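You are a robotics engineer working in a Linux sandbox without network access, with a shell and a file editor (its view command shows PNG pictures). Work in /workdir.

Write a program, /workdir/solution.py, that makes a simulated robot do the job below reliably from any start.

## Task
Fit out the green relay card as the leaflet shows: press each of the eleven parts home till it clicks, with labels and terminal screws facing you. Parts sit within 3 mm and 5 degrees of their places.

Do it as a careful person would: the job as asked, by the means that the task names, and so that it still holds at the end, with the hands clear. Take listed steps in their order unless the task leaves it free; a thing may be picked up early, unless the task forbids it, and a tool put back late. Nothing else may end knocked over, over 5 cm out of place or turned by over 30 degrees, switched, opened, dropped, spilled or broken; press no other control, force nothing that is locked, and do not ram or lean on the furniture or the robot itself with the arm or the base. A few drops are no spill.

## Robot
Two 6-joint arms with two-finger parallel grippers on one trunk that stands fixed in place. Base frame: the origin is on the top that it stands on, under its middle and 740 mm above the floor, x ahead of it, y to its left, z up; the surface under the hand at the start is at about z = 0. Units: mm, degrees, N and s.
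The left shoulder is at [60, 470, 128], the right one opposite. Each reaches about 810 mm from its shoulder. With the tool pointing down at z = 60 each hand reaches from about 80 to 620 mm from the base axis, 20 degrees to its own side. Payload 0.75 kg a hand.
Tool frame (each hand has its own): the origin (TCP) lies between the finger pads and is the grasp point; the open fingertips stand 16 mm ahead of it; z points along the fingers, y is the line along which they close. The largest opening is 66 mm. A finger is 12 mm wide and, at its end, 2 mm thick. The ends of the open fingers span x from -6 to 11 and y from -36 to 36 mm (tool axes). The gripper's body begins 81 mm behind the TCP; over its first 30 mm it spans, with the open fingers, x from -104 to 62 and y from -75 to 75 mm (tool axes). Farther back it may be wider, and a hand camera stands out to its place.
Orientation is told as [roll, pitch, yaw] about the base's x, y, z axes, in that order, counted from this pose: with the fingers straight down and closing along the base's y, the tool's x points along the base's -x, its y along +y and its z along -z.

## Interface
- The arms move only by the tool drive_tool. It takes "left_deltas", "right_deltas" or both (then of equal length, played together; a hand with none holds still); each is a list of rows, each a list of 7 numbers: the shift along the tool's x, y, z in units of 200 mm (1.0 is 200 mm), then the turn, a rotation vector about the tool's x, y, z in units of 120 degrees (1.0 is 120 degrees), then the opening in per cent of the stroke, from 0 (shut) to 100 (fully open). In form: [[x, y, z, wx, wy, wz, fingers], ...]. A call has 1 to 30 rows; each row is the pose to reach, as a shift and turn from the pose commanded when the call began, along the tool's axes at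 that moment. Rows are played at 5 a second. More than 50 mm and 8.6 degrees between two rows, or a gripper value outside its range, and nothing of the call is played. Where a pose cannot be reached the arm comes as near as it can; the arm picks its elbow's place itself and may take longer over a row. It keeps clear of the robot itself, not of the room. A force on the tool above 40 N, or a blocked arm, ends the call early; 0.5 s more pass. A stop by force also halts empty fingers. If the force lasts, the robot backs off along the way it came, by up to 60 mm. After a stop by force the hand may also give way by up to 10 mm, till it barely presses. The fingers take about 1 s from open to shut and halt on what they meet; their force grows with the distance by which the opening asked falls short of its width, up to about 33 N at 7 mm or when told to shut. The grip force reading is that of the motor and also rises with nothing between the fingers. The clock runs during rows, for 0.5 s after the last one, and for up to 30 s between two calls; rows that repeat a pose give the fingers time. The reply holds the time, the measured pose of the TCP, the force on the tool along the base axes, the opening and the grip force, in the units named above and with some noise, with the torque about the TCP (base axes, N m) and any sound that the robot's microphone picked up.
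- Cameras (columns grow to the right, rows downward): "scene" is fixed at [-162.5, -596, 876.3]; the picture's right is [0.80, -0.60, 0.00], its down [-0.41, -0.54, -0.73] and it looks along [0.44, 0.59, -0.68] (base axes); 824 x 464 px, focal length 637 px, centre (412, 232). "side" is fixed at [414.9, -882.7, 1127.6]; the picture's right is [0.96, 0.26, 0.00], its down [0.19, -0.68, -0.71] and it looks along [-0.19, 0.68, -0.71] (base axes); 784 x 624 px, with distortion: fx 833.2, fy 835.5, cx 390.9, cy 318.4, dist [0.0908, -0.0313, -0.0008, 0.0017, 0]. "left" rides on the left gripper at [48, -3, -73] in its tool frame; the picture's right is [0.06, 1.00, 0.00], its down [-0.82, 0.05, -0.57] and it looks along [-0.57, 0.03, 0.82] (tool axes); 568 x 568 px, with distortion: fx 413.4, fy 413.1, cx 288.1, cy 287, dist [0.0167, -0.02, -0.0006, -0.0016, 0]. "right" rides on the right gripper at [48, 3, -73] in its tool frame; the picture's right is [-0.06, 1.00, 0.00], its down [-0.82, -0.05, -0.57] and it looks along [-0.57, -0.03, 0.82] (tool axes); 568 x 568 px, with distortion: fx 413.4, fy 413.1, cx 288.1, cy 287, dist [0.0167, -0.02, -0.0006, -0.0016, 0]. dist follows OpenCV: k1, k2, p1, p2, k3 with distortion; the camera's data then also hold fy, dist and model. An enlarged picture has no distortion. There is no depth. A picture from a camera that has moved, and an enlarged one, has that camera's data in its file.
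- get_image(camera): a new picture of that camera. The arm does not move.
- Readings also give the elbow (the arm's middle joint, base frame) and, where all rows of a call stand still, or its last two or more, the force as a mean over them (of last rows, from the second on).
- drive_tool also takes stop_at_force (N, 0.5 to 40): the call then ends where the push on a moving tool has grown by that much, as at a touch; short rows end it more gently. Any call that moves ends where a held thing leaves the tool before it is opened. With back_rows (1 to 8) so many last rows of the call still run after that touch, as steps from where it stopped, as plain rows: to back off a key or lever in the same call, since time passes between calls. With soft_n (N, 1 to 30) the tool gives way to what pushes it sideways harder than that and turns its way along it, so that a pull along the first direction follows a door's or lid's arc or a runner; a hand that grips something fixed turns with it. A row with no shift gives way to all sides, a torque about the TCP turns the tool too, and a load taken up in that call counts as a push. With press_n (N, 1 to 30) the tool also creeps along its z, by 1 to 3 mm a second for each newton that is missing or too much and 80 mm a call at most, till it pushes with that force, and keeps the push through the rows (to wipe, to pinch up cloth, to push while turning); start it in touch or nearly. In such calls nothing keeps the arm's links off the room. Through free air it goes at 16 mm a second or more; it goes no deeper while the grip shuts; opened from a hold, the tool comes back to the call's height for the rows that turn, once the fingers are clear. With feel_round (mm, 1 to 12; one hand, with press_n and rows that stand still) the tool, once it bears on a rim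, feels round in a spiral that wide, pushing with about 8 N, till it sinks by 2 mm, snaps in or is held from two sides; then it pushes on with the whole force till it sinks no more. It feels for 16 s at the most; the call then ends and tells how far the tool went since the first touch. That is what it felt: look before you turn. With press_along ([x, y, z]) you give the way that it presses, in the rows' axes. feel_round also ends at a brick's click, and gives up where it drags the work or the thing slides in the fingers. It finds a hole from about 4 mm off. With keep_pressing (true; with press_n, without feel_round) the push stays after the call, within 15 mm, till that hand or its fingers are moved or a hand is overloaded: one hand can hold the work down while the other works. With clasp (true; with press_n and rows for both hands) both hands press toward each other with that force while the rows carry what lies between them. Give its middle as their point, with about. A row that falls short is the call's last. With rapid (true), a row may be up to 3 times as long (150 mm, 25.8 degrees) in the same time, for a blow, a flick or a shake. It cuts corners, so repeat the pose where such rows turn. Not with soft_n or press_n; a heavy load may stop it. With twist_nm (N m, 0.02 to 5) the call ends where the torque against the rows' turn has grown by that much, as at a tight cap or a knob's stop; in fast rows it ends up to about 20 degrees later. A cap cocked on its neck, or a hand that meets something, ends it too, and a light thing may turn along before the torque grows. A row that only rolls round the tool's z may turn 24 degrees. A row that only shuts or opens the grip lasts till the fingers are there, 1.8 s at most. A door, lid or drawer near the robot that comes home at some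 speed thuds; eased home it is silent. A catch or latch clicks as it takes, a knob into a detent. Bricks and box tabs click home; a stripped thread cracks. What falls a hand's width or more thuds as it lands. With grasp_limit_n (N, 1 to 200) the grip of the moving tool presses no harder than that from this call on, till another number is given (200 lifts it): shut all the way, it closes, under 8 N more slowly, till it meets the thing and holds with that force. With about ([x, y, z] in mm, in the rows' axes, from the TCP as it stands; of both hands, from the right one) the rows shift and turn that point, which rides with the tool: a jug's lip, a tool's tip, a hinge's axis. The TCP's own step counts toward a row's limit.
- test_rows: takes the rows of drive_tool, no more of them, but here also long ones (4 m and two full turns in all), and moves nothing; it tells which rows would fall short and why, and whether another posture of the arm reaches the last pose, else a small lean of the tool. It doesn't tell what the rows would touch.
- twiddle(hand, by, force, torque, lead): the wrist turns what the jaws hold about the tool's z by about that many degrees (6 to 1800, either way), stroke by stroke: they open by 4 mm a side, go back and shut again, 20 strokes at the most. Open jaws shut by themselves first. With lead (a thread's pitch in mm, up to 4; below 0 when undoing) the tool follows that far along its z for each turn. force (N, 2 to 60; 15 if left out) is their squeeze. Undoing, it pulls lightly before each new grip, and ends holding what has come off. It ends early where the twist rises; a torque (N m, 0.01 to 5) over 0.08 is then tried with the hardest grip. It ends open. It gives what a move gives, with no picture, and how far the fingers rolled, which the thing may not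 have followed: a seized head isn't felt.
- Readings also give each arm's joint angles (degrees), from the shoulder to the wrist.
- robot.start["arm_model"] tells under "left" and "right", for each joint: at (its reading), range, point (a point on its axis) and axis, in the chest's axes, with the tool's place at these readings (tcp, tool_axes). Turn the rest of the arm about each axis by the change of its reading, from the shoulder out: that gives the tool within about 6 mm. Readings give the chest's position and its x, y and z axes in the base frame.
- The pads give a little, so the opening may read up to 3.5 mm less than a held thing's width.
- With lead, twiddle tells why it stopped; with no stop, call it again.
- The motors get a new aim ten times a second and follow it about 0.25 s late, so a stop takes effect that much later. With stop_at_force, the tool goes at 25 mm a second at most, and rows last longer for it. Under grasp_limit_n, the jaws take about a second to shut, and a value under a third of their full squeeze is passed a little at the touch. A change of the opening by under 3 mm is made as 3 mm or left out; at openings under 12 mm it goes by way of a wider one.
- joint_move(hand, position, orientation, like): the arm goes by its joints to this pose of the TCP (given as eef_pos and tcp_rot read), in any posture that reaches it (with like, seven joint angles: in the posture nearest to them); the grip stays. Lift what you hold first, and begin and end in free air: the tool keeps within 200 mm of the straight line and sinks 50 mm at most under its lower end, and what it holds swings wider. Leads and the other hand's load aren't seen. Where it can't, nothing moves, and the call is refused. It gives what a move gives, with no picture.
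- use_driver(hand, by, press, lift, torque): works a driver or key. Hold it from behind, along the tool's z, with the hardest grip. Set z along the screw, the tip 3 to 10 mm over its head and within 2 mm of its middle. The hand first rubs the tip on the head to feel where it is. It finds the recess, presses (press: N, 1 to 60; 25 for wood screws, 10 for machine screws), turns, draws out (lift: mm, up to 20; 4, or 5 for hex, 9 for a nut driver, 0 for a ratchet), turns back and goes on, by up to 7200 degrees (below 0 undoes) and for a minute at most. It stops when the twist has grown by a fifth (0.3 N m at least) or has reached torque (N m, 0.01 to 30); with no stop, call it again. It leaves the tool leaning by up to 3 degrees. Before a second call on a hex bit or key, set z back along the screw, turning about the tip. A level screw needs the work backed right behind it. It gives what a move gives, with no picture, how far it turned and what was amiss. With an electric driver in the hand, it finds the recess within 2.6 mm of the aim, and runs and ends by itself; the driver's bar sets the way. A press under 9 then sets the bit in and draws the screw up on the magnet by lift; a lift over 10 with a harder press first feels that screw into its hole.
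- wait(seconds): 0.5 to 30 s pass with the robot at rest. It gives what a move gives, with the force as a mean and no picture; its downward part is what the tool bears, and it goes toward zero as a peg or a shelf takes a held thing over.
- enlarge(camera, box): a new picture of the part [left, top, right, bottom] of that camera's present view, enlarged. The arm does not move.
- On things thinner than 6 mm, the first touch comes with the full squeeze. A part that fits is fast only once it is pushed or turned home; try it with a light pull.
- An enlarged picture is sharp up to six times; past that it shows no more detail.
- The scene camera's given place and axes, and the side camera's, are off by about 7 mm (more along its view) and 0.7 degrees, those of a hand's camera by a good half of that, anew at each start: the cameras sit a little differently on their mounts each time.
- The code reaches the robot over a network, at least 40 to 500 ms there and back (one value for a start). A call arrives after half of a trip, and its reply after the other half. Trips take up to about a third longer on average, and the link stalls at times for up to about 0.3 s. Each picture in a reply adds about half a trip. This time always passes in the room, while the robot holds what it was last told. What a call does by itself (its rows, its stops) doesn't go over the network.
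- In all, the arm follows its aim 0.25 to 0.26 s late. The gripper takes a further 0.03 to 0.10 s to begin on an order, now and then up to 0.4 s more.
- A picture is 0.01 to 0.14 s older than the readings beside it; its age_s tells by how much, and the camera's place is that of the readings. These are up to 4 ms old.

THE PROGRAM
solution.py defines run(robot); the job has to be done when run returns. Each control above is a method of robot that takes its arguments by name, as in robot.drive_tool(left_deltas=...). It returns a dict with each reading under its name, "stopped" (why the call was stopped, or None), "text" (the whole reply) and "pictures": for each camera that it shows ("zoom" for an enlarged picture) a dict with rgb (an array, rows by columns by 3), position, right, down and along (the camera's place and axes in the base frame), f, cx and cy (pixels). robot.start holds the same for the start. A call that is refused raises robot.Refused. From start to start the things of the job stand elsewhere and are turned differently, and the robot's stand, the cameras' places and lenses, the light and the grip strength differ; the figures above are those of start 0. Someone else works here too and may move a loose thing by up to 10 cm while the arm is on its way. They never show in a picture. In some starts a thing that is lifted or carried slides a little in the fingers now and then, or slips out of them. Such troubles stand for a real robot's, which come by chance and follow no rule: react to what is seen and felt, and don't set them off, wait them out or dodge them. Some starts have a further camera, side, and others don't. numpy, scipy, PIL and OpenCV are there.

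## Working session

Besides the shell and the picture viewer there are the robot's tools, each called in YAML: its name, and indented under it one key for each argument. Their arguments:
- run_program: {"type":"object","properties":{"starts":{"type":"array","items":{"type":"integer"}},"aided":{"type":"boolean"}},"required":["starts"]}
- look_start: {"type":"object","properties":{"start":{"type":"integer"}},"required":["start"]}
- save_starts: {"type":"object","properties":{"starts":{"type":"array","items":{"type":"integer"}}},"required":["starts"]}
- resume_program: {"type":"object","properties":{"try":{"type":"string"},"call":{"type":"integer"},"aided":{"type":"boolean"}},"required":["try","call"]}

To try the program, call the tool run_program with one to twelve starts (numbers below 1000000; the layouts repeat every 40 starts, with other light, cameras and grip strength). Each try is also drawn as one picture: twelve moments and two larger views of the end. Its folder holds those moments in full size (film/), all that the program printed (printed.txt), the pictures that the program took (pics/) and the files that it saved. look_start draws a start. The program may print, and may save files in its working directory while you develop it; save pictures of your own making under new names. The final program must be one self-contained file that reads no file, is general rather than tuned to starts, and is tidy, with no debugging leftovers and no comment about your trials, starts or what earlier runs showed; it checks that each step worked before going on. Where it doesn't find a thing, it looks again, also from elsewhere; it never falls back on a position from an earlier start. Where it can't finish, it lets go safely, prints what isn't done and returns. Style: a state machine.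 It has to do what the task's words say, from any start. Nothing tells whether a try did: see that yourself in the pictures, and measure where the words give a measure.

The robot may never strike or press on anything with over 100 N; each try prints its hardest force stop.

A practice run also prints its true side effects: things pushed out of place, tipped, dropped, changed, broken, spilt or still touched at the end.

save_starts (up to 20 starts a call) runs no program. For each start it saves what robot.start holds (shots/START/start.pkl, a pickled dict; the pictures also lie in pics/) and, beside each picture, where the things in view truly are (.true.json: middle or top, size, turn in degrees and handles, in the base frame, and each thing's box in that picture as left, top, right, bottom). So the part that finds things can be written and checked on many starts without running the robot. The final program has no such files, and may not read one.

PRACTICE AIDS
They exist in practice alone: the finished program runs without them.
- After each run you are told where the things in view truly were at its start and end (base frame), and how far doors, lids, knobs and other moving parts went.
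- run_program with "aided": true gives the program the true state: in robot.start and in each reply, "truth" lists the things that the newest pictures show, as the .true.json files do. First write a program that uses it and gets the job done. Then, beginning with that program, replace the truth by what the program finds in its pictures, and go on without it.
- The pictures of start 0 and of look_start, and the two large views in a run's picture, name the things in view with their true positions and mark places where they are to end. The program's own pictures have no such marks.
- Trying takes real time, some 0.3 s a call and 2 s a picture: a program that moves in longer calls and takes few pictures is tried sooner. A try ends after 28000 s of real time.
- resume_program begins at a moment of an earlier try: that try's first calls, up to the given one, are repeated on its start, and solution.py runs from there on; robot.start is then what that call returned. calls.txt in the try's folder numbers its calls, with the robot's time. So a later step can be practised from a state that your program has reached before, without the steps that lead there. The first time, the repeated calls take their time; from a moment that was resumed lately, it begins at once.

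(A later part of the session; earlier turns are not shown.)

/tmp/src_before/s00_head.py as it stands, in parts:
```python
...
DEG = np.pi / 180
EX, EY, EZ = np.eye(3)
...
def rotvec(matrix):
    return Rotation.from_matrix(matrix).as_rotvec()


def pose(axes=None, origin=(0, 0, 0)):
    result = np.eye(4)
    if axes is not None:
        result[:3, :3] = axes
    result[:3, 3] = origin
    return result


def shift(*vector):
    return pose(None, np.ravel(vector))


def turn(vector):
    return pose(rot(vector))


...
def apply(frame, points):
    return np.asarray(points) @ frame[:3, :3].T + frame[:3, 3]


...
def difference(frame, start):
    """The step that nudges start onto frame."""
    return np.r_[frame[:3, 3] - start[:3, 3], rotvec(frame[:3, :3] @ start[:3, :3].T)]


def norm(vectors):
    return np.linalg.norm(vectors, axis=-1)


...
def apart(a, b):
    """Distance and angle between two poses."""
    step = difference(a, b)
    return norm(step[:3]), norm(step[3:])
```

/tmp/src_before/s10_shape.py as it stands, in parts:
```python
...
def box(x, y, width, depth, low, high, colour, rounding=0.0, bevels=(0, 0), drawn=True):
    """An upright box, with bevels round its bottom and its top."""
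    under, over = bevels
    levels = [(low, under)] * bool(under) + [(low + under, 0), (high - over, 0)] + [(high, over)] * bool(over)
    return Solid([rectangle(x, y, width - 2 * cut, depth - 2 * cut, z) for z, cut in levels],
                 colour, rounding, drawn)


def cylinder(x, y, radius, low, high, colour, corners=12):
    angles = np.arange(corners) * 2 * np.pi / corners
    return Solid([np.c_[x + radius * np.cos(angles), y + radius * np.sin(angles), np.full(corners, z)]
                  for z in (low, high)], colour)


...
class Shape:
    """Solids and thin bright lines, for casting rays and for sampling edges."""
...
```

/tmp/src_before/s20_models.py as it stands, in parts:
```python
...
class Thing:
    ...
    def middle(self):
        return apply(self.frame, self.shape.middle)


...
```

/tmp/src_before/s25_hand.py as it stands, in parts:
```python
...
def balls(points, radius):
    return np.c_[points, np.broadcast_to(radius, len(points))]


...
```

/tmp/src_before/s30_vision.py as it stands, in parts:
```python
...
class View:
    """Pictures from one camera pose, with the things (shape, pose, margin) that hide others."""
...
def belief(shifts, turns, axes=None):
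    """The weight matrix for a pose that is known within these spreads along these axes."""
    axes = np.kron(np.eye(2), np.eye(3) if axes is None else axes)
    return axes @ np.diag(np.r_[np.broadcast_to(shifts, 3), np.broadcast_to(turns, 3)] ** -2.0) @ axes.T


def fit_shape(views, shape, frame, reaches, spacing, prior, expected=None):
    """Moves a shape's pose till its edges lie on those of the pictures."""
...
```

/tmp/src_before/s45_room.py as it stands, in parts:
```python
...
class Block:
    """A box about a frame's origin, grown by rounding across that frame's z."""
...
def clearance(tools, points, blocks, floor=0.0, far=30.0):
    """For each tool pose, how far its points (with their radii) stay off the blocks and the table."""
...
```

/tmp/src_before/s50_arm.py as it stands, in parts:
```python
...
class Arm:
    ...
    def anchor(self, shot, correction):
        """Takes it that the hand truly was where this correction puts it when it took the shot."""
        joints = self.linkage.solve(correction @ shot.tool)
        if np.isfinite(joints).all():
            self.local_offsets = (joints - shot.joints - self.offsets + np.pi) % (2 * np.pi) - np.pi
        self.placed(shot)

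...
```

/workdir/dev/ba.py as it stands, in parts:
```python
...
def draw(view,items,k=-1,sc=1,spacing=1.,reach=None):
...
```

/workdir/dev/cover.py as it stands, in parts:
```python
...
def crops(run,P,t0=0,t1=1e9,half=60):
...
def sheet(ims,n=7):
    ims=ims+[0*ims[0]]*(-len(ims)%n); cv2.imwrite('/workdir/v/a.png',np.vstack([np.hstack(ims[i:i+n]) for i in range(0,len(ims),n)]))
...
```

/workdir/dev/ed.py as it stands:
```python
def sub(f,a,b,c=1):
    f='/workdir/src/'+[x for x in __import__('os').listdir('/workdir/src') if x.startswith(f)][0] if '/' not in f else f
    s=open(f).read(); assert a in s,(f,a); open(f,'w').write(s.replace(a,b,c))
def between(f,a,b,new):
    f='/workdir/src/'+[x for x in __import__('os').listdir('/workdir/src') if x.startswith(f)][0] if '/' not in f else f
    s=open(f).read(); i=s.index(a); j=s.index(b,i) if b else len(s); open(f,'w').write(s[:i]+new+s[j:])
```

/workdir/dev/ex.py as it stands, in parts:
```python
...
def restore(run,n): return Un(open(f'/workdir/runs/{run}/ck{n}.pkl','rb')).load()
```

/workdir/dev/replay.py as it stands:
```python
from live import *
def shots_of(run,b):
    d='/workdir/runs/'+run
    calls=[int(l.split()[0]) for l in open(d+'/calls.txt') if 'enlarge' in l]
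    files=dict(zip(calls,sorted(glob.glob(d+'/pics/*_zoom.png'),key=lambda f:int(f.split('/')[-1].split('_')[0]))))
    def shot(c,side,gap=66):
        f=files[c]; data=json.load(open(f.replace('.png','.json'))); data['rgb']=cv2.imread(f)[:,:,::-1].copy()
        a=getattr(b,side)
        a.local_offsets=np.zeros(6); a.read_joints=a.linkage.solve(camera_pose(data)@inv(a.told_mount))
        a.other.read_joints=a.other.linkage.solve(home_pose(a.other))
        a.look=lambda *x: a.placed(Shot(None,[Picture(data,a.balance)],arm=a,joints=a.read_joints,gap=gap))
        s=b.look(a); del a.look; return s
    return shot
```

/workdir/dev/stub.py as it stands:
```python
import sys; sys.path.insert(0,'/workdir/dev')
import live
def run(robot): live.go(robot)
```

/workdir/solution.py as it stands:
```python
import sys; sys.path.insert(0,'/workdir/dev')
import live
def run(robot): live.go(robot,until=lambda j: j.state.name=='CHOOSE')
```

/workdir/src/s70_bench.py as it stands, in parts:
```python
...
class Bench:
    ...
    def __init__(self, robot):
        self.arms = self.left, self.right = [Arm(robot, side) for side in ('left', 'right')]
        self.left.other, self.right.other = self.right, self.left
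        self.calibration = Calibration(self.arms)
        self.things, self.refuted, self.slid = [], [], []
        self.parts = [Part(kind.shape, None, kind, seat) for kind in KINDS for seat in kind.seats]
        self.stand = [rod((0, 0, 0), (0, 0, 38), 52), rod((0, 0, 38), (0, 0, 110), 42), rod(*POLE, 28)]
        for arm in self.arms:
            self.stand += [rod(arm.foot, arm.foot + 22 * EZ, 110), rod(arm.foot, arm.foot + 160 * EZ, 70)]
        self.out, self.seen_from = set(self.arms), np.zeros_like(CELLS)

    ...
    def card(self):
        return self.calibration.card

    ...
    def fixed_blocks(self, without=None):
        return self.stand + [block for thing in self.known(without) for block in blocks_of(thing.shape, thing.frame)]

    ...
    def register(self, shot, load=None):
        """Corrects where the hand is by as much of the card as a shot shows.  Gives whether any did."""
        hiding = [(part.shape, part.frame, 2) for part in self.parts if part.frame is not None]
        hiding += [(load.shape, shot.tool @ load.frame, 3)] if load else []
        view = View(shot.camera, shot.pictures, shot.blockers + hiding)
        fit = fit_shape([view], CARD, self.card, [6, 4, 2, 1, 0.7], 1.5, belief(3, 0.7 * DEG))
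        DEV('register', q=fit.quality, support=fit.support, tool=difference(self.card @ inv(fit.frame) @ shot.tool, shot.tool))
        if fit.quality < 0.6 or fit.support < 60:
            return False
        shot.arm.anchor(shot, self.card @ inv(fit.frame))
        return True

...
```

View /workdir/v/a.png

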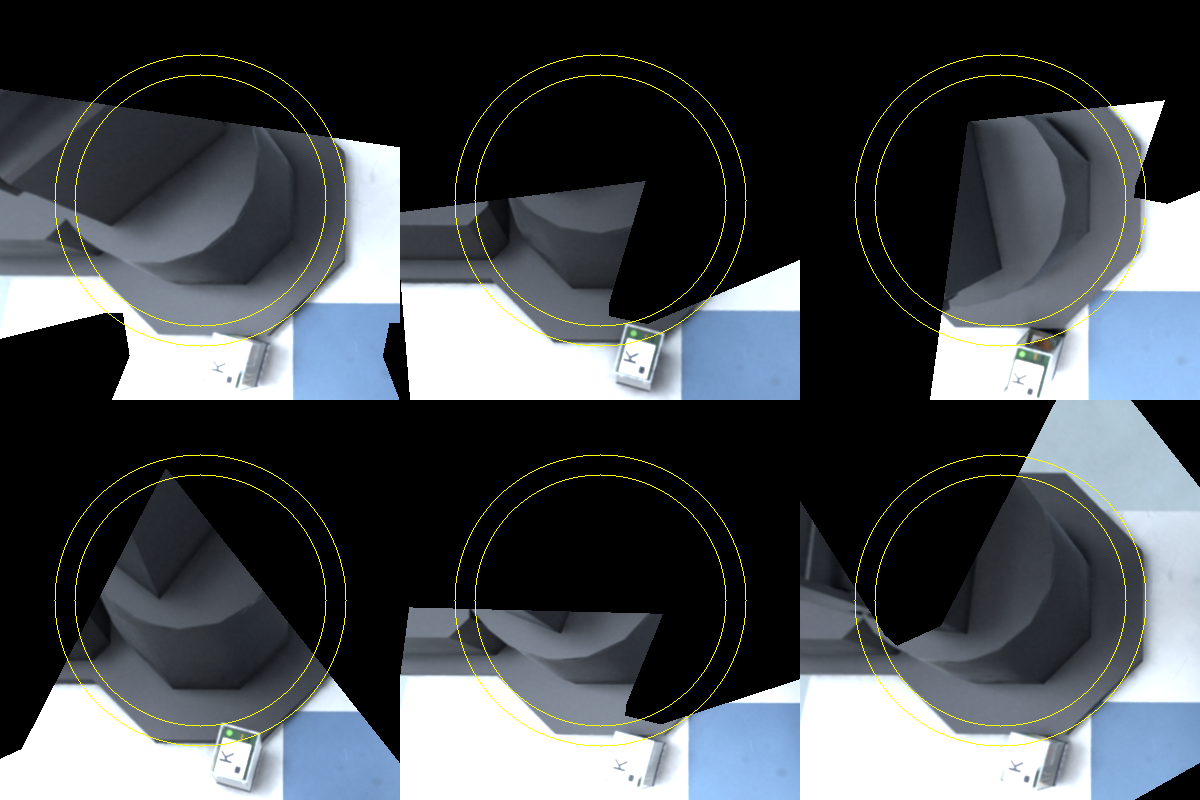

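```bash
cd /workdir/dev; sed -n 1,110p ../src/s10_shape.py | grep -n -A12 -E "^def (box|cylinder)"; cat > t_foot.py <<'E'
from replay import *
b=restore('049_start415',74).bench; shot=shots_of('048_start415',b)
S=[shot(c,'left') for c in (30,341,411,441,415,305,279,345,473)]
p=min(b.parts,key=lambda p:norm(p.middle-(86,348,21)))
for s in S: s.blockers=s.blockers[:1]+[(p.shape,p.frame,2),(Shape([cylinder(60,470,75,20,300,'black')]),np.eye(4),0),(Shape([box(-100,470,200,130,0,50,'black')]),np.eye(4),0)]
for h in (4,8,10,12,16,20):
  for r in (98,100,102):
    sh=Shape([cylinder(0,0,r/np.cos(np.pi/8),0,h,'black',8)])
    f=max((fit_shape(S,sh,shift(60,470,0)@turn(EZ*y*DEG),[5,3,2,1],3,belief((5,5,.5),(.001,.001,.05))) for y in (0,22.5)),key=lambda f:f.quality)
    print(h,r,round(f.quality,2),f.frame[:3,3],rotvec(f.frame[:3,:3])[2]/DEG)
E
python t_foot.py
```

```text
58:def box(x, y, width, depth, low, high, colour, rounding=0.0, bevels=(0, 0), drawn=True):
59-    """An upright box, with bevels round its bottom and its top."""
60-    under, over = bevels
61-    levels = [(low, under)] * bool(under) + [(low + under, 0), (high - over, 0)] + [(high, over)] * bool(over)
62-    return Solid([rectangle(x, y, width - 2 * cut, depth - 2 * cut, z) for z, cut in levels],
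63-                 colour, rounding, drawn)
64-
65-
66:def cylinder(x, y, radius, low, high, colour, corners=12):
67-    angles = np.arange(corners) * 2 * np.pi / corners
68-    return Solid([np.c_[x + radius * np.cos(angles), y + radius * np.sin(angles), np.full(corners, z)]
69-                  for z in (low, high)], colour)
70-
71-
72-def patch(outline, z, colour):
73-    """A flat mark on a level face."""
74-    return Solid([[(p[0], p[1], level) for p in outline] for level in (z, z + 0.03)], colour)
75-
76-
77-def loop(corners, width):
78-    """Thin bright lines round a polygon."""
4 98 0.31 [ 63.05 464.71   1.6 ] 21.945028046186795
4 100 0.34 [ 63.1  467.63   1.6 ] 21.834509067400393
4 102 0.42 [ 62.78 470.61   1.1 ] 22.055529441440232
8 98 0.36 [ 63.11 465.89   0.7 ] 21.180200486780045
8 100 0.43 [ 63.   468.65   0.47] 21.50649493811397
8 102 0.53 [ 62.91 471.16   0.58] 22.027510605492147
10 98 0.37 [ 63.03 466.29  -0.05] 21.225807974169747
10 100 0.42 [ 63.15 468.87   0.14] 21.46985354996799
10 102 0.51 [ 62.62 471.56  -0.28] 22.15207992174275
12 98 0.32 [ 63.27 466.56  -0.08] 21.246673330879133
12 100 0.36 [ 63.57 468.93   0.47] 21.72280682283724
12 102 0.41 [ 62.25 472.22  -0.99] 22.168748211387324
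16 98 0.29 [ 64.41 466.79   0.73] 21.827585225952088
16 100 0.36 [ 64.41 469.26   0.96] 22.13253434397176
16 102 0.3 [ 62.27 472.59  -1.37] 22.06012966142748
20 98 0.3 [ 65.   467.13   0.94] 22.141900991787807
20 100 0.27 [ 64.08 470.24  -0.46] 22.269565735796267
20 102 0.34 [ 62.77 471.18   0.4 ] 22.115749100028868
```

```bash
cd /workdir/dev; cat > _e.py <<'E'
from ed import *
sub('s70',"""            self.stand += [rod(arm.foot, arm.foot + 22 * EZ, 110), rod(arm.foot, arm.foot + 160 * EZ, 70)]
""","""            plate = [Block(pose(rot(EZ * yaw * DEG), arm.foot), np.array([102, 42.3, 10])) for yaw in (0, 45, 90, 135)]
            self.stand += plate + [rod(arm.foot, arm.foot + 160 * EZ, 70)]
""")
E
python _e.py; cat > t_fits.py <<'E'
from live import *
seen=set()
for d in sorted(glob.glob('/workdir/runs/03[2-9]*')+glob.glob('/workdir/runs/04*')):
    run=d.split('/')[-1]; ns=sorted(int(re.findall(r'ck(\d+)',c)[0]) for c in glob.glob(d+'/ck*.pkl'))
    if len(ns)<2 or ns[0]!=0: continue
    out={}
    for n in ns[1::2]:
        try: b=restore(run,n).bench
        except Exception as e: break
        seen.add(int(run[9:])%40)
        b.stand=b.stand[:3]
        for arm in b.arms: b.stand+=[Block(pose(rot(EZ*yaw*DEG),arm.foot),np.array([102,42.3,10])) for yaw in (0,45,90,135)]+[rod(arm.foot,arm.foot+160*EZ,70)]
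        for i,p in enumerate(b.parts):
            if p.frame is None or p.home or norm(p.frame[:3,3]-apply(b.card,p.seat))<8: continue
            key=(i,tuple(p.frame[:3,3].round(1)))
            if key in out: continue
            s=p.shape; pts=np.vstack([s.corners,s.middle+.5*(s.corners-s.middle)]); B=b.fixed_blocks(p)
            out[key]=clearance(p.frame,balls(pts,0),B)[0],clearance(p.frame,balls([s.middle],min(*(s.high-s.middle),7.5)),B)[0],p.kind.name,p.middle.round()
    bad={}
    for (i,_),v in out.items():
        if v[0]<-5.5 or v[0]>5 or v[1]<-3.5: bad[i]=min(bad.get(i,v),v,key=lambda v:v[0])
    for v in bad.values(): print(run,int(run[9:])%40,f'{v[0]:.1f} {v[1]:.1f}',*v[2:],flush=True)
print(sorted(set(range(40))-seen))
E
timeout 550 python t_fits.py
```

```text
034_start56 16 -7.8 -7.3 red fuse [358. -83.  -5.]
034_start74 34 -7.7 0.6 processor module [349. 312.   8.]
036_start121 1 -4.6 -3.7 red fuse [267. -72.  -1.]
036_start125 5 -5.7 -5.8 beige fuse [ 478. -218.   -3.]
036_start125 5 -8.7 -7.3 green terminal block [ 470. -107.    0.]
036_start142 22 -5.2 -11.6 orange terminal block [194. 159.  20.]
040_start227 27 -5.1 -4.0 beige fuse [ 532. -146.   -1.]
040_start236 36 -8.0 6.9 relay [139. 326.  14.]
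046_start452 12 7.7 17.6 fuse cover [126.  81.  25.]
046_start467 27 -6.2 9.6 relay [161. 305.  17.]
[23, 25, 26, 28, 29, 37]
```

```bash
cd /workdir; cat src/s80_handle.py; cd dev; python -c "
from cover import *
sheet(crops('048_415',(189,155,31),1630,1800,70))"
```

```text
from s75_plan import *


# ---------------------------------------------------------------- handling a part

MOST_PUSH = 28.0


def heights(frame, points):
    return apply(frame, points[:, :3])[:, 2]


def surroundings(shape, frame, border):
    return apply(frame, shape.middle) + (shape.radius + border) * spread_directions(20)


def pick(bench, part, move):
    """Takes a part off the table.  Gives it as a thing in the tool's frame."""
    arm, kind = move.arm, part.kind
    fingers = finger_balls(move.opening)
    goal = part.frame @ move.grasp
    up = way_out(goal)
    depth = (heights(part.frame, kind.shape.corners).max() - heights(goal, fingers).min()) / up[2]
    arm.opening, arm.heard = move.opening, ''
    bench.go(arm, shift(up * (depth + 22)) @ goal)
    shot = bench.look(arm, surroundings(kind.shape, part.frame, 14))
    view = among(shot, bench.known(part), part.middle, kind.shape.radius + 10)
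    rating, frame = rated([view], kind, part.frame, belief((4, 4, 2), (DEG, DEG, 3 * DEG)))
    DEV('pregrasp', rating, difference(frame, part.frame))
    SNAP(f'pregrasp {rating:.2f}', view, kind.shape, frame)
    if rating < 0.42 or kind.gap(frame, part.frame)[1] > 12 * DEG or abs(frame[2, 3] - part.frame[2, 3]) > 7:
        raise Trouble('it no longer lies as it did')

    goal = frame @ move.grasp
    if not arm.may_go(goal):
        raise Trouble('the hand may not go where it would take it')
    play = (move.opening - move.hold.width) / 2
    arm.line_up(shift(up * (depth + 2)) @ goal, min(play / 2.5, kind.shape.radius / 12))
    above_table = heights(part.frame @ move.grasp, fingers).min()
    further = above_table + 1.2 if above_table < 1.5 else 0
    arm.move(shift(-up * further) @ goal)
    DEV('down', arm.miss(), further=further, force=arm.force)
    if -arm.miss()[2] > 3 + further:
        raise Trouble('the fingers did not get down beside it')
    held = inv(arm.tool) @ frame
    arm.grip(0)
    DEV('shut', arm.gap, arm.squeeze, arm.miss(), width=move.hold.width)
    arm.move(shift(up * (depth + 8)) @ arm.tool, stride=9)
    DEV('lifted', arm.gap, arm.squeeze)
    if not holding(arm, move.hold):
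        raise Trouble('the fingers did not get hold of it')
    return Thing(kind.shape, centred(held, move.hold))


def holding(arm, hold):
    return max(hold.width - 5, 1) < arm.gap < hold.width + 3


def centred(held, hold):
    """A part's pose in the tool's frame once the fingers have squared it up."""
    normal = held[:3, hold.axis] * np.sign(held[1, hold.axis])
    middle = apply(held, hold.middle)
    return pose(rot(np.cross(normal, EY)), middle * (1, 0, 1)) @ shift(-middle) @ held


def held_pose(shot, kind, hold, before):
    """A rating and the pose, in the tool's frame, for the part that a shot shows between the fingers."""
    view = View(shot.camera, shot.pictures, [(finger_shape(hold.width + 1.6), shot.tool, 0.1)])
    sight = np.r_[unit(apply(shot.tool @ before, kind.shape.middle) - shot.camera[:3, 3]), 0, 0, 0]

    def reading(angle, slide, freedom):
        start = shot.tool @ pose(rot(EY * angle * DEG), TIP + slide) @ shift(-TIP) @ before
        at_tips = carry(start[:3, 3], apply(shot.tool, TIP), np.eye(3))
        prior = belief((1.5, 0.4, 1.5), np.array([1, freedom, 1]) * DEG, shot.tool[:3, :3]) + 2 * np.outer(sight, sight)
        rating, frame = rated([view], kind, start, at_tips.T @ prior @ at_tips, 2.8)
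        slip = np.array(kind.gap(inv(shot.tool) @ frame, before))
        return rating - min(slip @ (0.012, 0.004 / DEG), 0.16), rating, inv(shot.tool) @ frame

    ways = [reading(0, 0, 1.5)] + [reading(angle, 0, 8) for angle in (0, -6, 6)]
    if max(way[0] for way in ways) < 0.72:
        ways += [reading(angle, 4 * slide, 8) for angle in (0, -15, 15, -30, 30) for slide in (0, EX, -EX, EZ, -EZ)]
    DEV('   ways', len(ways), first=ways[0][1])
    return max(ways, key=lambda way: way[0])[1:]


def check_load(bench, move, kind, load):
    """Looks how the part sits in the fingers, and where the card is."""
    arm = move.arm
    if not holding(arm, move.hold):
        raise Trouble('it has slipped out of the fingers')
    shot = bench.look(arm, surroundings(load.shape, arm.tool @ load.frame, 45 if move.seats else 10))
    if move.seats and not bench.register(shot, load):
        raise Trouble('the card does not show as it should')
    rating, frame = held_pose(shot, kind, move.hold, load.frame)
    DEV('in hand', rating, slip=difference(frame, load.frame), gap=arm.gap)
    SNAP(f'held {rating:.2f}', View(shot.camera, shot.pictures), kind.shape, shot.tool @ frame)
    if rating < 0.38:
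        raise Trouble('it has turned in the fingers')
    load.frame = frame


def let_go(arm, opening):
    """Opens the fingers and draws them off the part."""
    arm.drive([arm.tool], 1)
    arm.grip(opening)
    arm.move(shift(way_out(arm.tool) * 35) @ arm.tool, stride=7)


def set_down(part, move, load):
    """Lays the held part on the table."""
    arm = move.arm
    goal = move.target @ inv(load.frame)
    goal[2, 3] += max(-clearance(goal, finger_balls(move.opening), [])[0], 0)
    arm.move(shift(0, 0, 6) @ goal, shift(0, 0, -1) @ goal, stride=3)
    DEV('set down', arm.miss(), force=arm.force)
    part.frame = arm.tool @ load.frame
    part.frame[2, 3] -= heights(part.frame, part.shape.corners).min()
    let_go(arm, move.hold.width + 14)


def put_down_here(bench, arm, load):
    """Lowers what a hand holds onto whatever is below it, and lets it go."""
    points = np.vstack([hand_balls(arm.gap), balls(apply(load.frame, load.shape.corners), 0)])
    tools = np.array([shift(0, 0, -depth) @ arm.tool for depth in np.arange(arm.tool[2, 3] + 1)])
    arm.move(tools[np.argmax(clearance(tools, points, bench.fixed_blocks()) < 1)])
    let_go(arm, arm.gap + 12)


def seat_error(kind, frame, seat):
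    """How a pose differs from the seated one, along the card's axes."""
    errors = [difference(inv(seat) @ frame @ twin, np.eye(4)) for twin in kind.twins]
    return min(errors, key=lambda error: norm(error[3:]))


def is_in(kind, error):
    """Whether a part with this error is past the mouth of its socket."""
    return error[2] < kind.travel - kind.mouth and norm(error[:2]) < 3 and norm(error[3:]) < 15 * DEG


def has_clicked(arm):
    return arm.heard.rfind('snap') > arm.heard.rfind('pop')


def align(bench, move, kind, load, aside):
    """Brings the held part upright and just over its socket."""
    arm = move.arm
    for _ in range(3):
        check_load(bench, move, kind, load)
        goal = shift(aside) @ move.target @ inv(load.frame)
        if (slack(arm, arm.linkage.solve(goal)) < -4 * DEG
                or clearance(goal, hand_balls(move.hold.width), bench.fixed_blocks())[0] < -2):
            break
        if apart(goal, arm.tool)[1] < 5 * DEG:
            hover = bench.card[:3, :3] @ kind.lead + (kind.travel + 3) * EZ
            return arm.line_up(shift(hover) @ goal, 0.9, load.frame[:3, 3])
        arm.move(shift(bench.card[:3, :3] @ kind.stage + (kind.travel + 10) * EZ) @ goal, rest=1)
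    raise Trouble('it has slid too far in the fingers')


def enter(move, kind, load):
    """Lowers the part into its socket.  If it catches on the bevel, pushes it gently to all sides in turn."""
    arm, foot = move.arm, load.frame[:3, 3]
    over = shift(move.target[:3, :3] @ kind.lead * -0.85 - EZ) @ arm.goal
    arm.move(over, shift(0, 0, -3.2 - kind.mouth) @ over, stride=2)
    DEV('enter', seat_error(kind, arm.tool @ load.frame, move.target), force=arm.force)
    angles = np.arange(13.0)
    sideways = min(3.0, kind.force / 6) * np.minimum(np.minimum(angles + 1, angles[::-1]) / 2, 1)
    for _ in range(2):
        arm.push(np.c_[sideways * np.cos(angles), sideways * np.sin(angles), np.full(len(angles), -3.0)], foot)
        error = seat_error(kind, arm.tool @ load.frame, move.target)
        DEV('rocked', error, force=arm.force, gap=arm.gap)
        if has_clicked(arm) or is_in(kind, error):
            return True
        if error[2] > kind.travel - kind.mouth / 3:
            break
    return False


def bear_down(arm, point, force):
    """Presses down at a point on the tool, harder whenever it sinks no more, till it clicks or slides aside."""
    level, last, most = force - 4, 0, min(force + 8, MOST_PUSH)
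    for _ in range(16):
        if has_clicked(arm) or norm(arm.force) > 35 or norm(arm.miss(point)[:2]) > 3.5:
            return
        height = apply(arm.tool, point)[2]
        rising = [(0, 0, -value) for value in np.linspace(last, level, 2 + int(level - last) // 5)[1:]]
        wiggle = [(0.8 * np.cos(angle), 0.8 * np.sin(angle), -level) for angle in np.arange(4) * np.pi / 2]
        stopped = arm.push(rising + (wiggle + rising[-1:]) * int(level < 17), point)
        DEV('   press', float(level), np.r_[-arm.miss(point)[:2], apply(arm.tool, point)[2] - height], force=arm.force, gap=arm.gap, stopped=stopped)
        stuck = apply(arm.tool, point)[2] > height - 0.6
        if stopped or stuck and level == most:
            return
        last, level = level, min(level + stuck * force / 5, most)


def back_out(move, kind, load):
    """Draws the held part straight up out of its socket."""
    arm = move.arm
    height = seat_error(kind, arm.tool @ load.frame, move.target)[2]
    arm.move(shift(0, 0, kind.travel + 10 - height) @ arm.tool, stride=4)


def press_by_fingertips(bench, part):
    """Presses a part that stands in its socket home with the shut fingers.  Gives the arm that did."""
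    crown = apply(part.frame, part.kind.crown)
    tools = np.array([pose(bench.card[:3, :3] @ tool_axes(yaw * DEG), crown) @ shift(-TIP)
                      for yaw in range(0, 360, 30)])
    crosswise = np.abs(tools[:, :3, 0] @ bench.card[:3, 1])
    costs = [body_crowding(tools, strain(arm, tools, 0), bench.fixed_blocks(part)) + crosswise
             + norm(crown - arm.linkage.shoulder) / 200 for arm in bench.arms]
    side, index = np.unravel_index(np.argmin(costs), np.shape(costs))
    arm, goal = bench.arms[side], tools[index]
    arm.opening, arm.heard = 0, ''
    bench.go(arm, shift(0, 0, 20) @ goal)
    bench.register(bench.look(arm))
    arm.line_up(shift(0, 0, 4) @ goal, 1.2)
    arm.move(shift(0, 0, -2) @ goal, stride=2)
    bear_down(arm, TIP, part.kind.force + 3)
    arm.drive([arm.tool], 1)
    arm.move(shift(0, 0, 25) @ arm.tool)
    arm.grip(FULL_GAP)
    return arm


def measure_seat(bench, arm, part, seat):
    """Looks how a part sits on its socket.  Gives its error, or None if it does not show there."""
    shot = bench.look(arm, surroundings(part.shape, seat, 35))
    bench.register(shot)
    view = among(shot, bench.known(part), part.middle, part.shape.radius + 10)
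    rating, frame = max((rated([view], part.kind, start, belief((0.7, 0.7, 4), 2 * DEG))
                         for start in (seat, part.frame, shift(0, 0, 3) @ seat)), key=lambda way: way[0])
    DEV('seat', rating, seat_error(part.kind, frame, seat))
    SNAP(f'seat {rating:.2f}', view, part.shape, frame)
    if rating < 0.5:
        return None
    part.frame = frame
    return seat_error(part.kind, frame, seat)
```

View /workdir/v/a.png

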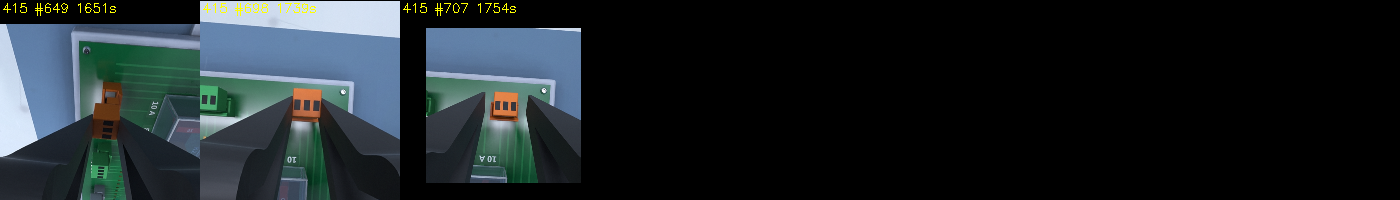

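```bash
cd /workdir/dev; cat > t_415.py <<'E'
from replay import *
b=restore('049_start415',74).bench; shot=shots_of('048_start415',b)
for p in b.parts: p.frame=b.card@shift(p.seat)
b.parts[-1].frame=shift(0,0,18)@b.parts[-1].frame
ims=[]
for side in ('right','left'):
    s=shot(649,side,15.2)
    if not np.isfinite(s.camera).all(): continue
    v=View(s.camera,s.pictures,s.blockers+[(p.shape,p.frame,2.5) for p in b.parts])
    for R,pr in (([6,4,2,1,.7],belief(3,.7*DEG)),([12,9,6,4,2,1,.7],belief(5,1*DEG))):
        f=fit_shape([v],CARD,b.card,R,1.5,pr); print(side,f.quality,f.support,difference(b.card@inv(f.frame)@s.tool,s.tool)*U)
        ims.append(cv2.resize(ba.draw(v,[(CARD,f.frame)],reach=.7),(480,480)))
cv2.imwrite('/workdir/v/a.png',np.hstack(ims[:3]))
E
python t_415.py; cat ../runs/04[06]*/log.txt ../runs/041*/log.txt| grep -B1 -E "ways [0-9]" | grep register | sed -E 's/.*q=([0-9.]+) support=([0-9.]+) tool=\[([-0-9. ]+)\|.*/\1 \2 \3/' > reg.txt; sort -n reg.txt | head -12; wc -l reg.txt;  awk '{print sqrt($3*$3+$4*$4+$5*$5),$0}' reg.txt | sort -n | tail -8
```

```text
left 0.5920225926260109 477.05180513803964 [-0.22  0.47  0.13  0.11 -0.13  0.05]
left 0.40665026326605225 385.26045941825794 [ 1.24 -3.66 -2.45  4.53  1.65 -0.5 ]
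0.62 337.05 0.2 -0.0 -0.5 
0.63 339.35 -0.0 -0.2 -0.4 
0.66 356.91 0.2 0.0 -0.9 
0.66 396.97 0.3 0.3 0.1 
0.67 425.99 0.0 0.1 0.3 
0.69 343.84 0.2 0.3 -1.1 
0.71 478.13 0.1 0.0 -0.3 
0.71 537.91 0.1 0.0 -0.4 
0.71 570.54 0.0 0.0 -1.0 
0.72 557.67 0.2 -0.1 -0.6 
0.73 329.91 -0.1 0.7 0.5 
0.73 600.26 0.3 -0.1 -0.4 
258 reg.txt
2.09762 0.90 689.54 -1.0 -1.4 -1.2 
2.09762 0.95 687.84 1.0 1.4 1.2 
2.17715 0.95 269.34 1.3 1.6 0.7 
2.21133 0.97 177.78 1.7 1.4 0.2 
2.22261 0.81 591.09 -0.6 -1.3 -1.7 
2.66458 0.92 782.66 -1.4 -1.7 -1.5 
2.83019 0.95 476.90 -1.6 -1.7 -1.6 
3.81051 0.98 232.40 -2.2 -2.2 -2.2 
```

View /workdir/v/a.png

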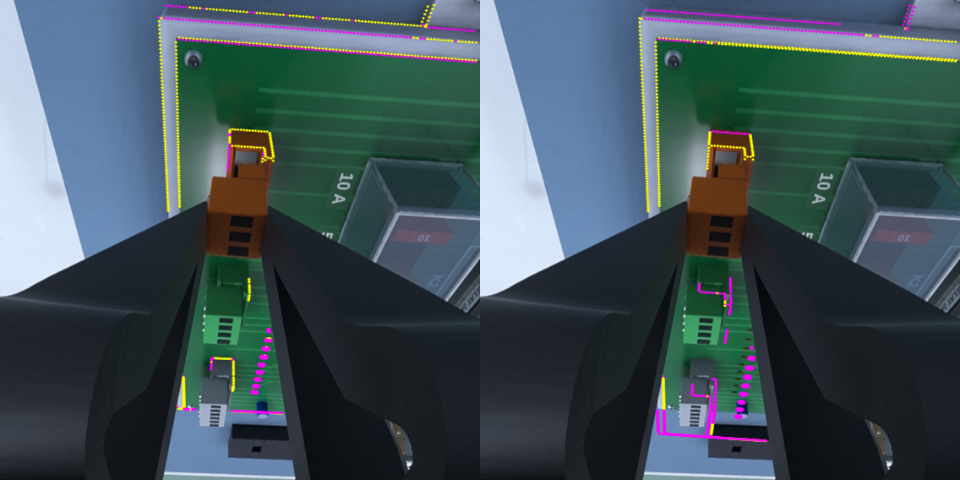

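```bash
cd /workdir/dev; cat > _e.py <<'E'
from ed import *
sub('s70',"""        if fit.quality < 0.6 or fit.support < 60:
            return False
        shot.arm.anchor(shot, self.card @ inv(fit.frame))
""","""        correction = self.card @ inv(fit.frame)
        surprise = np.dot(apart(correction @ shot.tool, shot.tool), (0.05, 0.15 / DEG))
        if fit.quality < 0.45 + min(surprise, 0.15) or fit.support < 60:
            return False
        shot.arm.anchor(shot, correction)
""")
E
python _e.py; cd ..; cp dev/stub.py solution.py
```

```text
(no output)
```

run_program:
  starts: [455,422,423,425,426,428,429,458]

```text
start 455: the program ran to its end; ended at 830 s after 482 calls; force stops 0; side effects: none; picture: runs/050_start455/film.png
truly, at the start (base frame, mm): plug-in relay middle [376.0, 300.0, 21.0], turned 121.0 degrees; plug-in relay middle [86.0, 348.0, 21.0], turned 75.0 degrees; plug-in relay middle [372.0, 96.0, 21.0], turned 32.0 degrees; timer module middle [128.0, 138.0, 24.0], turned -89.0 degrees; processor module middle [384.0, 180.0, 11.0], turned 134.0 degrees; orange terminal block middle [121.0, -123.0, 12.0], turned -109.0 degrees; green terminal block middle [413.0, 56.0, 8.0], turned 137.0 degrees; grey terminal block middle [328.0, -216.0, 12.0], turned -157.0 degrees; red fuse middle [216.0, -194.0, 3.0], turned -161.0 degrees; beige fuse middle [434.0, -212.0, 3.0], turned 130.0 degrees; fuse cover middle [419.0, -293.0, 16.0], turned -138.0 degrees; clogged element middle [390.0, -440.0, 18.0], turned 90.0 degrees; leaflet middle [541.0, -560.0, 133.0], turned -90.0 degrees; leaflet middle [541.0, 70.0, 133.0], turned -90.0 degrees; scrap tray middle [280.0, -365.0, 15.0], turned -90.0 degrees; parts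 holder middle [310.0, -135.0, 7.0], turned -90.0 degrees
truly, at the end (base frame, mm): plug-in relay middle [310.0, 157.0, 41.0], turned -90.0 degrees; plug-in relay middle [310.0, -17.0, 41.0], turned -90.0 degrees; plug-in relay middle [310.0, 99.0, 41.0], turned -90.0 degrees; timer module middle [310.0, 41.0, 44.0], turned -90.0 degrees; processor module middle [252.0, 15.0, 27.0], turned -90.0 degrees; orange terminal block middle [189.0, 155.0, 31.0], turned -90.0 degrees; green terminal block middle [189.0, 90.0, 31.0], turned -90.0 degrees; grey terminal block middle [189.0, 5.0, 31.0], turned -90.0 degrees; red fuse middle [252.0, 145.0, 31.0], turned 90.0 degrees; beige fuse middle [252.0, 119.0, 31.0], turned 90.0 degrees; fuse cover middle [252.0, 132.0, 32.0], turned -90.0 degrees; clogged element middle [390.0, -440.0, 18.0], turned 90.0 degrees; scrap tray middle [280.0, -365.0, 15.0], turned -90.0 degrees; leaflet middle [541.0, -560.0, 133.0], turned -90.0 degrees; parts holder middle [310.0, -135.0, 7.0], turned -90.0 degrees
All eleven parts are home.

start 422: the program ran to its end; ended at 880 s after 552 calls; force stops 0; side effects: none; picture: runs/050_start422/film.png
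truly, at the start (base frame, mm): plug-in relay middle [232.0, 252.0, 21.0], turned -38.0 degrees; plug-in relay middle [356.0, 233.0, 21.0], turned 100.0 degrees; plug-in relay middle [89.0, 231.0, 21.0], turned 83.0 degrees; timer module middle [332.0, 432.0, 24.0], turned -66.0 degrees; processor module middle [460.0, 346.0, 11.0], turned -157.0 degrees; orange terminal block middle [328.0, -213.0, 12.0], turned -108.0 degrees; green terminal block middle [116.0, -86.0, 8.0], turned 59.0 degrees; grey terminal block middle [323.0, -84.0, 8.0], turned 50.0 degrees; red fuse middle [144.0, -77.0, 3.0], turned 157.0 degrees; beige fuse middle [379.0, -39.0, 3.0], turned 26.0 degrees; fuse cover middle [423.0, -269.0, 16.0], turned 40.0 degrees; leaflet middle [526.0, 63.0, 133.0], turned -89.0 degrees; parts holder middle [310.0, -135.0, 7.0], turned -90.0 degrees; scrap tray middle [280.0, -365.0, 15.0], turned -90.0 degrees
truly, at the end (base frame, mm): plug-in relay middle [310.0, 99.0, 41.0], turned -90.0 degrees; plug-in relay middle [310.0, 157.0, 41.0], turned -90.0 degrees; plug-in relay middle [310.0, -17.0, 41.0], turned -90.0 degrees; timer module middle [310.0, 41.0, 44.0], turned -90.0 degrees; processor module middle [252.0, 15.0, 27.0], turned -90.0 degrees; orange terminal block middle [189.0, 155.0, 31.0], turned -90.0 degrees; green terminal block middle [189.0, 90.0, 31.0], turned -90.0 degrees; grey terminal block middle [189.0, 5.0, 31.0], turned -90.0 degrees; red fuse middle [252.0, 145.0, 32.0], turned -90.0 degrees; beige fuse middle [252.0, 119.0, 31.0], turned 90.0 degrees; fuse cover middle [252.0, 132.0, 32.0], turned 90.0 degrees; clogged element middle [390.0, -440.0, 18.0], turned 90.0 degrees; scrap tray middle [280.0, -365.0, 15.0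], turned -90.0 degrees; leaflet middle [541.0, -560.0, 133.0], turned -90.0 degrees; parts holder middle [310.0, -135.0, 7.0], turned -90.0 degrees
beige fuse: it no longer lies as it did
beige fuse: it is not where it was thought to be
All eleven parts are home.

start 423: the program ran to its end; ended at 706 s after 437 calls; force stops 0; side effects: none; picture: runs/050_start423/film.png
truly, at the start (base frame, mm): plug-in relay middle [305.0, 289.0, 21.0], turned -97.0 degrees; plug-in relay middle [142.0, 119.0, 21.0], turned 131.0 degrees; plug-in relay middle [377.0, 212.0, 21.0], turned 32.0 degrees; timer module middle [208.0, 287.0, 24.0], turned -52.0 degrees; processor module middle [312.0, 415.0, 11.0], turned -34.0 degrees; orange terminal block middle [96.0, 67.0, 12.0], turned 108.0 degrees; green terminal block middle [373.0, 51.0, 8.0], turned -29.0 degrees; grey terminal block middle [294.0, -227.0, 12.0], turned -18.0 degrees; red fuse middle [280.0, -69.0, 3.0], turned 34.0 degrees; beige fuse middle [148.0, -172.0, 3.0], turned -38.0 degrees; fuse cover middle [98.0, -37.0, 16.0], turned -32.0 degrees; clogged element middle [390.0, -440.0, 18.0], turned 90.0 degrees; leaflet middle [541.0, -560.0, 133.0], turned -90.0 degrees; scrap tray middle [280.0, -365.0, 15.0], turned -90.0 degrees; parts holder middle [310.0, -135.0, 7.0], turned -90.0 degrees; leaflet middle [531.0, 82.0, 133.0], turned -88.0 degrees
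truly, at the end (base frame, mm): plug-in relay middle [310.0, 99.0, 41.0], turned -90.0 degrees; plug-in relay middle [310.0, -17.0, 41.0], turned -90.0 degrees; plug-in relay middle [310.0, 157.0, 41.0], turned -90.0 degrees; timer module middle [310.0, 41.0, 44.0], turned -90.0 degrees; processor module middle [252.0, 15.0, 27.0], turned -90.0 degrees; orange terminal block middle [189.0, 155.0, 31.0], turned -90.0 degrees; green terminal block middle [189.0, 90.0, 31.0], turned -90.0 degrees; grey terminal block middle [189.0, 5.0, 31.0], turned -90.0 degrees; red fuse middle [252.0, 145.0, 31.0], turned 90.0 degrees; beige fuse middle [252.0, 119.0, 31.0], turned 90.0 degrees; fuse cover middle [252.0, 132.0, 32.0], turned -90.0 degrees; clogged element middle [390.0, -440.0, 18.0], turned 90.0 degrees; scrap tray middle [280.0, -365.0, 15.0], turned -90.0 degrees; leaflet middle [541.0, -560.0, 133.0], turned -90.0 degrees; parts holder middle [310.0, -135.0, 7.0], turned -90.0 degrees
All eleven parts are home.

start 425: the program ran to its end; ended at 915 s after 516 calls; force stops 0; side effects: none; picture: runs/050_start425/film.png
truly, at the start (base frame, mm): plug-in relay middle [265.0, 465.0, 21.0], turned 141.0 degrees; plug-in relay middle [263.0, 401.0, 21.0], turned 80.0 degrees; plug-in relay middle [441.0, 178.0, 21.0], turned -85.0 degrees; timer module middle [442.0, 104.0, 24.0], turned 43.0 degrees; processor module middle [402.0, 309.0, 11.0], turned -32.0 degrees; orange terminal block middle [359.0, -23.0, 12.0], turned 75.0 degrees; green terminal block middle [204.0, -54.0, 8.0], turned 172.0 degrees; grey terminal block middle [98.0, -12.0, 12.0], turned -36.0 degrees; red fuse middle [274.0, -196.0, 3.0], turned -145.0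 degrees; beige fuse middle [411.0, -148.0, 3.0], turned -125.0 degrees; fuse cover middle [454.0, -218.0, 16.0], turned 64.0 degrees; parts holder middle [360.0, -85.0, 7.0], turned -90.0 degrees; scrap tray middle [330.0, -315.0, 15.0], turned -90.0 degrees; leaflet middle [592.0, 65.0, 133.0], turned -90.0 degrees; clogged element middle [440.0, -390.0, 18.0], turned 90.0 degrees
truly, at the end (base frame, mm): plug-in relay middle [360.0, 33.0, 41.0], turned -90.0 degrees; plug-in relay middle [360.0, 149.0, 41.0], turned -90.0 degrees; plug-in relay middle [360.0, 207.0, 41.0], turned -90.0 degrees; timer module middle [360.0, 91.0, 44.0], turned -90.0 degrees; processor module middle [302.0, 65.0, 27.0], turned -90.0 degrees; orange terminal block middle [239.0, 205.0, 31.0], turned -90.0 degrees; green terminal block middle [239.0, 140.0, 31.0], turned -90.0 degrees; grey terminal block middle [239.0, 55.0, 31.0], turned -90.0 degrees; red fuse middle [302.0, 195.0, 32.0], turned -90.0 degrees; beige fuse middle [302.0, 169.0, 31.0], turned 90.0 degrees; fuse cover middle [302.0, 182.0, 32.0], turned 90.0 degrees; clogged element middle [440.0, -390.0, 18.0], turned 90.0 degrees; scrap tray middle [330.0, -315.0, 15.0], turned -90.0 degrees; leaflet middle [591.0, -510.0, 133.0], turned -90.0 degrees; parts holder middle [360.0, -85.0, 7.0], turned -90.0 degrees
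All eleven parts are home.

start 426: the program ran to its end; ended at 826 s after 402 calls; force stops 0; side effects: none; picture: runs/050_start426/film.png
truly, at the start (base frame, mm): plug-in relay middle [368.0, 91.0, 21.0], turned -33.0 degrees; plug-in relay middle [212.0, 299.0, 21.0], turned -84.0 degrees; plug-in relay middle [157.0, 262.0, 21.0], turned 60.0 degrees; timer module middle [336.0, 252.0, 24.0], turned 34.0 degrees; processor module middle [282.0, 407.0, 11.0], turned 4.0 degrees; orange terminal block middle [463.0, -223.0, 12.0], turned -150.0 degrees; green terminal block middle [243.0, -68.0, 12.0], turned -165.0 degrees; grey terminal block middle [315.0, -206.0, 12.0], turned 34.0 degrees; red fuse middle [207.0, -249.0, 3.0], turned -4.0 degrees; beige fuse middle [69.0, -76.0, 3.0], turned -47.0 degrees; fuse cover middle [391.0, -47.0, 16.0], turned -18.0 degrees; parts holder middle [310.0, -135.0, 7.0], turned -90.0 degrees; leaflet middle [544.0, 134.0, 133.0], turned -90.0 degrees; scrap tray middle [280.0, -365.0, 15.0], turned -90.0 degrees; clogged element middle [390.0, -440.0, 18.0], turned 90.0 degrees
truly, at the end (base frame, mm): plug-in relay middle [310.0, 157.0, 41.0], turned -90.0 degrees; plug-in relay middle [310.0, -17.0, 41.0], turned -90.0 degrees; plug-in relay middle [310.0, 99.0, 41.0], turned -90.0 degrees; timer module middle [310.0, 41.0, 44.0], turned -90.0 degrees; processor module middle [252.0, 15.0, 27.0], turned -90.0 degrees; orange terminal block middle [189.0, 155.0, 31.0], turned -90.0 degrees; green terminal block middle [189.0, 90.0, 31.0], turned -90.0 degrees; grey terminal block middle [189.0, 5.0, 31.0], turned -90.0 degrees; red fuse middle [252.0, 145.0, 31.0], turned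 90.0 degrees; beige fuse middle [252.0, 119.0, 31.0], turned 90.0 degrees; fuse cover middle [252.0, 132.0, 32.0], turned 90.0 degrees; clogged element middle [390.0, -440.0, 18.0], turned 90.0 degrees; scrap tray middle [280.0, -365.0, 15.0], turned -90.0 degrees; leaflet middle [541.0, -560.0, 133.0], turned -90.0 degrees; parts holder middle [310.0, -135.0, 7.0], turned -90.0 degrees; leaflet middle [544.0, 134.0, 133.0], turned -90.0 degrees
All eleven parts are home.

start 428: the program ran to its end; ended at 879 s after 459 calls; force stops 0; side effects: none; picture: runs/050_start428/film.png
truly, at the start (base frame, mm): plug-in relay middle [189.0, 228.0, 21.0], turned 124.0 degrees; plug-in relay middle [145.0, 311.0, 21.0], turned -96.0 degrees; plug-in relay middle [359.0, 323.0, 21.0], turned 157.0 degrees; timer module middle [414.0, 136.0, 24.0], turned 106.0 degrees; processor module middle [418.0, 393.0, 11.0], turned -137.0 degrees; orange terminal block middle [410.0, -45.0, 12.0], turned -146.0 degrees; green terminal block middle [507.0, -194.0, 8.0], turned 101.0 degrees; grey terminal block middle [448.0, 57.0, 12.0], turned -27.0 degrees; red fuse middle [379.0, -258.0, 3.0], turned 165.0 degrees; beige fuse middle [427.0, -216.0, 3.0], turned -124.0 degrees; fuse cover middle [172.0, 31.0, 16.0], turned -164.0 degrees; parts holder middle [360.0, -135.0, 7.0], turned -90.0 degrees; leaflet middle [603.0, 85.0, 133.0], turned -90.0 degrees; scrap tray middle [330.0, -365.0, 15.0], turned -90.0 degrees; clogged element middle [440.0, -440.0, 18.0], turned 90.0 degrees
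truly, at the end (base frame, mm): plug-in relay middle [360.0, 99.0, 41.0], turned -90.0 degrees; plug-in relay middle [360.0, -17.0, 41.0], turned -90.0 degrees; plug-in relay middle [360.0, 157.0, 41.0], turned -90.0 degrees; timer module middle [360.0, 41.0, 44.0], turned -90.0 degrees; processor module middle [302.0, 15.0, 27.0], turned -90.0 degrees; orange terminal block middle [239.0, 155.0, 31.0], turned -90.0 degrees; green terminal block middle [239.0, 90.0, 31.0], turned -90.0 degrees; grey terminal block middle [239.0, 5.0, 31.0], turned -90.0 degrees; red fuse middle [302.0, 145.0, 31.0], turned 90.0 degrees; beige fuse middle [302.0, 119.0, 31.0], turned 90.0 degrees; fuse cover middle [302.0, 132.0, 32.0], turned 90.0 degrees; scrap tray middle [330.0, -365.0, 15.0], turned -90.0 degrees; clogged element middle [440.0, -440.0, 18.0], turned 90.0 degrees; leaflet middle [591.0, -560.0, 133.0], turned -90.0 degrees; parts holder middle [360.0, -135.0, 7.0], turned -90.0 degrees
timer module: the hand was stopped on its way: stopped in row 5 (left hand): the held thing left the tool; the commanded pose is now the measured one
All eleven parts are home.

start 429: the program ran to its end; ended at 817 s after 491 calls; force stops 0; side effects: none; picture: runs/050_start429/film.png
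truly, at the start (base frame, mm): plug-in relay middle [266.0, 345.0, 21.0], turned -51.0 degrees; plug-in relay middle [418.0, 372.0, 21.0], turned 121.0 degrees; plug-in relay middle [140.0, 285.0, 21.0], turned 39.0 degrees; timer module middle [333.0, 278.0, 24.0], turned 178.0 degrees; processor module middle [326.0, 447.0, 11.0], turned -47.0 degrees; orange terminal block middle [343.0, -204.0, 12.0], turned 136.0 degrees; green terminal block middle [370.0, -14.0, 8.0], turned -18.0 degrees; grey terminal block middle [367.0, -270.0, 12.0], turned 135.0 degrees; red fuse middle [165.0, -77.0, 3.0], turned -19.0 degrees; beige fuse middle [363.0, -56.0, 3.0], turned 1.0 degrees; fuse cover middle [394.0, 142.0, 16.0], turned -87.0 degrees; clogged element middle [390.0, -440.0, 18.0], turned 90.0 degrees; leaflet middle [541.0, -560.0, 133.0], turned -90.0 degrees; scrap tray middle [280.0, -365.0, 15.0], turned -90.0 degrees; leaflet middle [541.0, 70.0, 133.0], turned -90.0 degrees; parts holder middle [310.0, -135.0, 7.0], turned -90.0 degrees
truly, at the end (base frame, mm): plug-in relay middle [310.0, 99.0, 41.0], turned -90.0 degrees; plug-in relay middle [310.0, 157.0, 41.0], turned -90.0 degrees; plug-in relay middle [310.0, -17.0, 41.0], turned -90.0 degrees; timer module middle [310.0, 41.0, 44.0], turned -90.0 degrees; processor module middle [252.0, 15.0, 27.0], turned -90.0 degrees; orange terminal block middle [189.0, 155.0, 31.0], turned -90.0 degrees; green terminal block middle [189.0, 90.0, 31.0], turned -90.0 degrees; grey terminal block middle [189.0, 5.0, 31.0], turned -90.0 degrees; red fuse middle [252.0, 145.0, 31.0], turned -90.0 degrees; beige fuse middle [252.0, 119.0, 31.0], turned 90.0 degrees; fuse cover middle [252.0, 132.0,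 32.0], turned -90.0 degrees; clogged element middle [390.0, -440.0, 18.0], turned 90.0 degrees; scrap tray middle [280.0, -365.0, 15.0], turned -90.0 degrees; leaflet middle [541.0, -560.0, 133.0], turned -90.0 degrees; parts holder middle [310.0, -135.0, 7.0], turned -90.0 degrees
All eleven parts are home.

start 458: the program ran to its end; ended at 831 s after 468 calls; force stops 0; side effects: none; picture: runs/050_start458/film.png
truly, at the start (base frame, mm): plug-in relay middle [102.0, 344.0, 21.0], turned 42.0 degrees; plug-in relay middle [192.0, 267.0, 21.0], turned -19.0 degrees; plug-in relay middle [350.0, 316.0, 21.0], turned 44.0 degrees; timer module middle [29.0, 151.0, 24.0], turned 123.0 degrees; processor module middle [339.0, 400.0, 11.0], turned 134.0 degrees; orange terminal block middle [365.0, 0.0, 12.0], turned -58.0 degrees; green terminal block middle [396.0, -95.0, 8.0], turned 70.0 degrees; grey terminal block middle [394.0, 85.0, 12.0], turned 174.0 degrees; red fuse middle [305.0, -268.0, 3.0], turned -169.0 degrees; beige fuse middle [375.0, -207.0, 3.0], turned -119.0 degrees; fuse cover middle [119.0, -121.0, 16.0], turned -31.0 degrees; clogged element middle [390.0, -440.0, 18.0], turned 90.0 degrees; leaflet middle [541.0, -560.0, 133.0], turned -90.0 degrees; scrap tray middle [280.0, -365.0, 15.0], turned -90.0 degrees; parts holder middle [310.0, -135.0, 7.0], turned -90.0 degrees; leaflet middle [546.0, 49.0, 133.0], turned -90.0 degrees
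truly, at the end (base frame, mm): plug-in relay middle [310.0, -17.0, 41.0], turned -90.0 degrees; plug-in relay middle [310.0, 99.0, 41.0], turned -90.0 degrees; plug-in relay middle [310.0, 157.0, 41.0], turned -90.0 degrees; timer module middle [310.0, 41.0, 44.0], turned -90.0 degrees; processor module middle [252.0, 15.0, 27.0], turned -90.0 degrees; orange terminal block middle [189.0, 155.0, 31.0], turned -90.0 degrees; green terminal block middle [189.0, 90.0, 31.0], turned -90.0 degrees; grey terminal block middle [189.0, 5.0, 31.0], turned -90.0 degrees; red fuse middle [252.0, 145.0, 31.0], turned 90.0 degrees; beige fuse middle [252.0, 119.0, 31.0], turned 90.0 degrees; fuse cover middle [252.0, 132.0, 32.0], turned -90.0 degrees; clogged element middle [390.0, -440.0, 18.0], turned 90.0 degrees; scrap tray middle [280.0, -365.0, 15.0], turned -90.0 degrees; leaflet middle [541.0, -560.0, 133.0], turned -90.0 degrees; parts holder middle [310.0, -135.0, 7.0], turned -90.0 degrees
All eleven parts are home.
```

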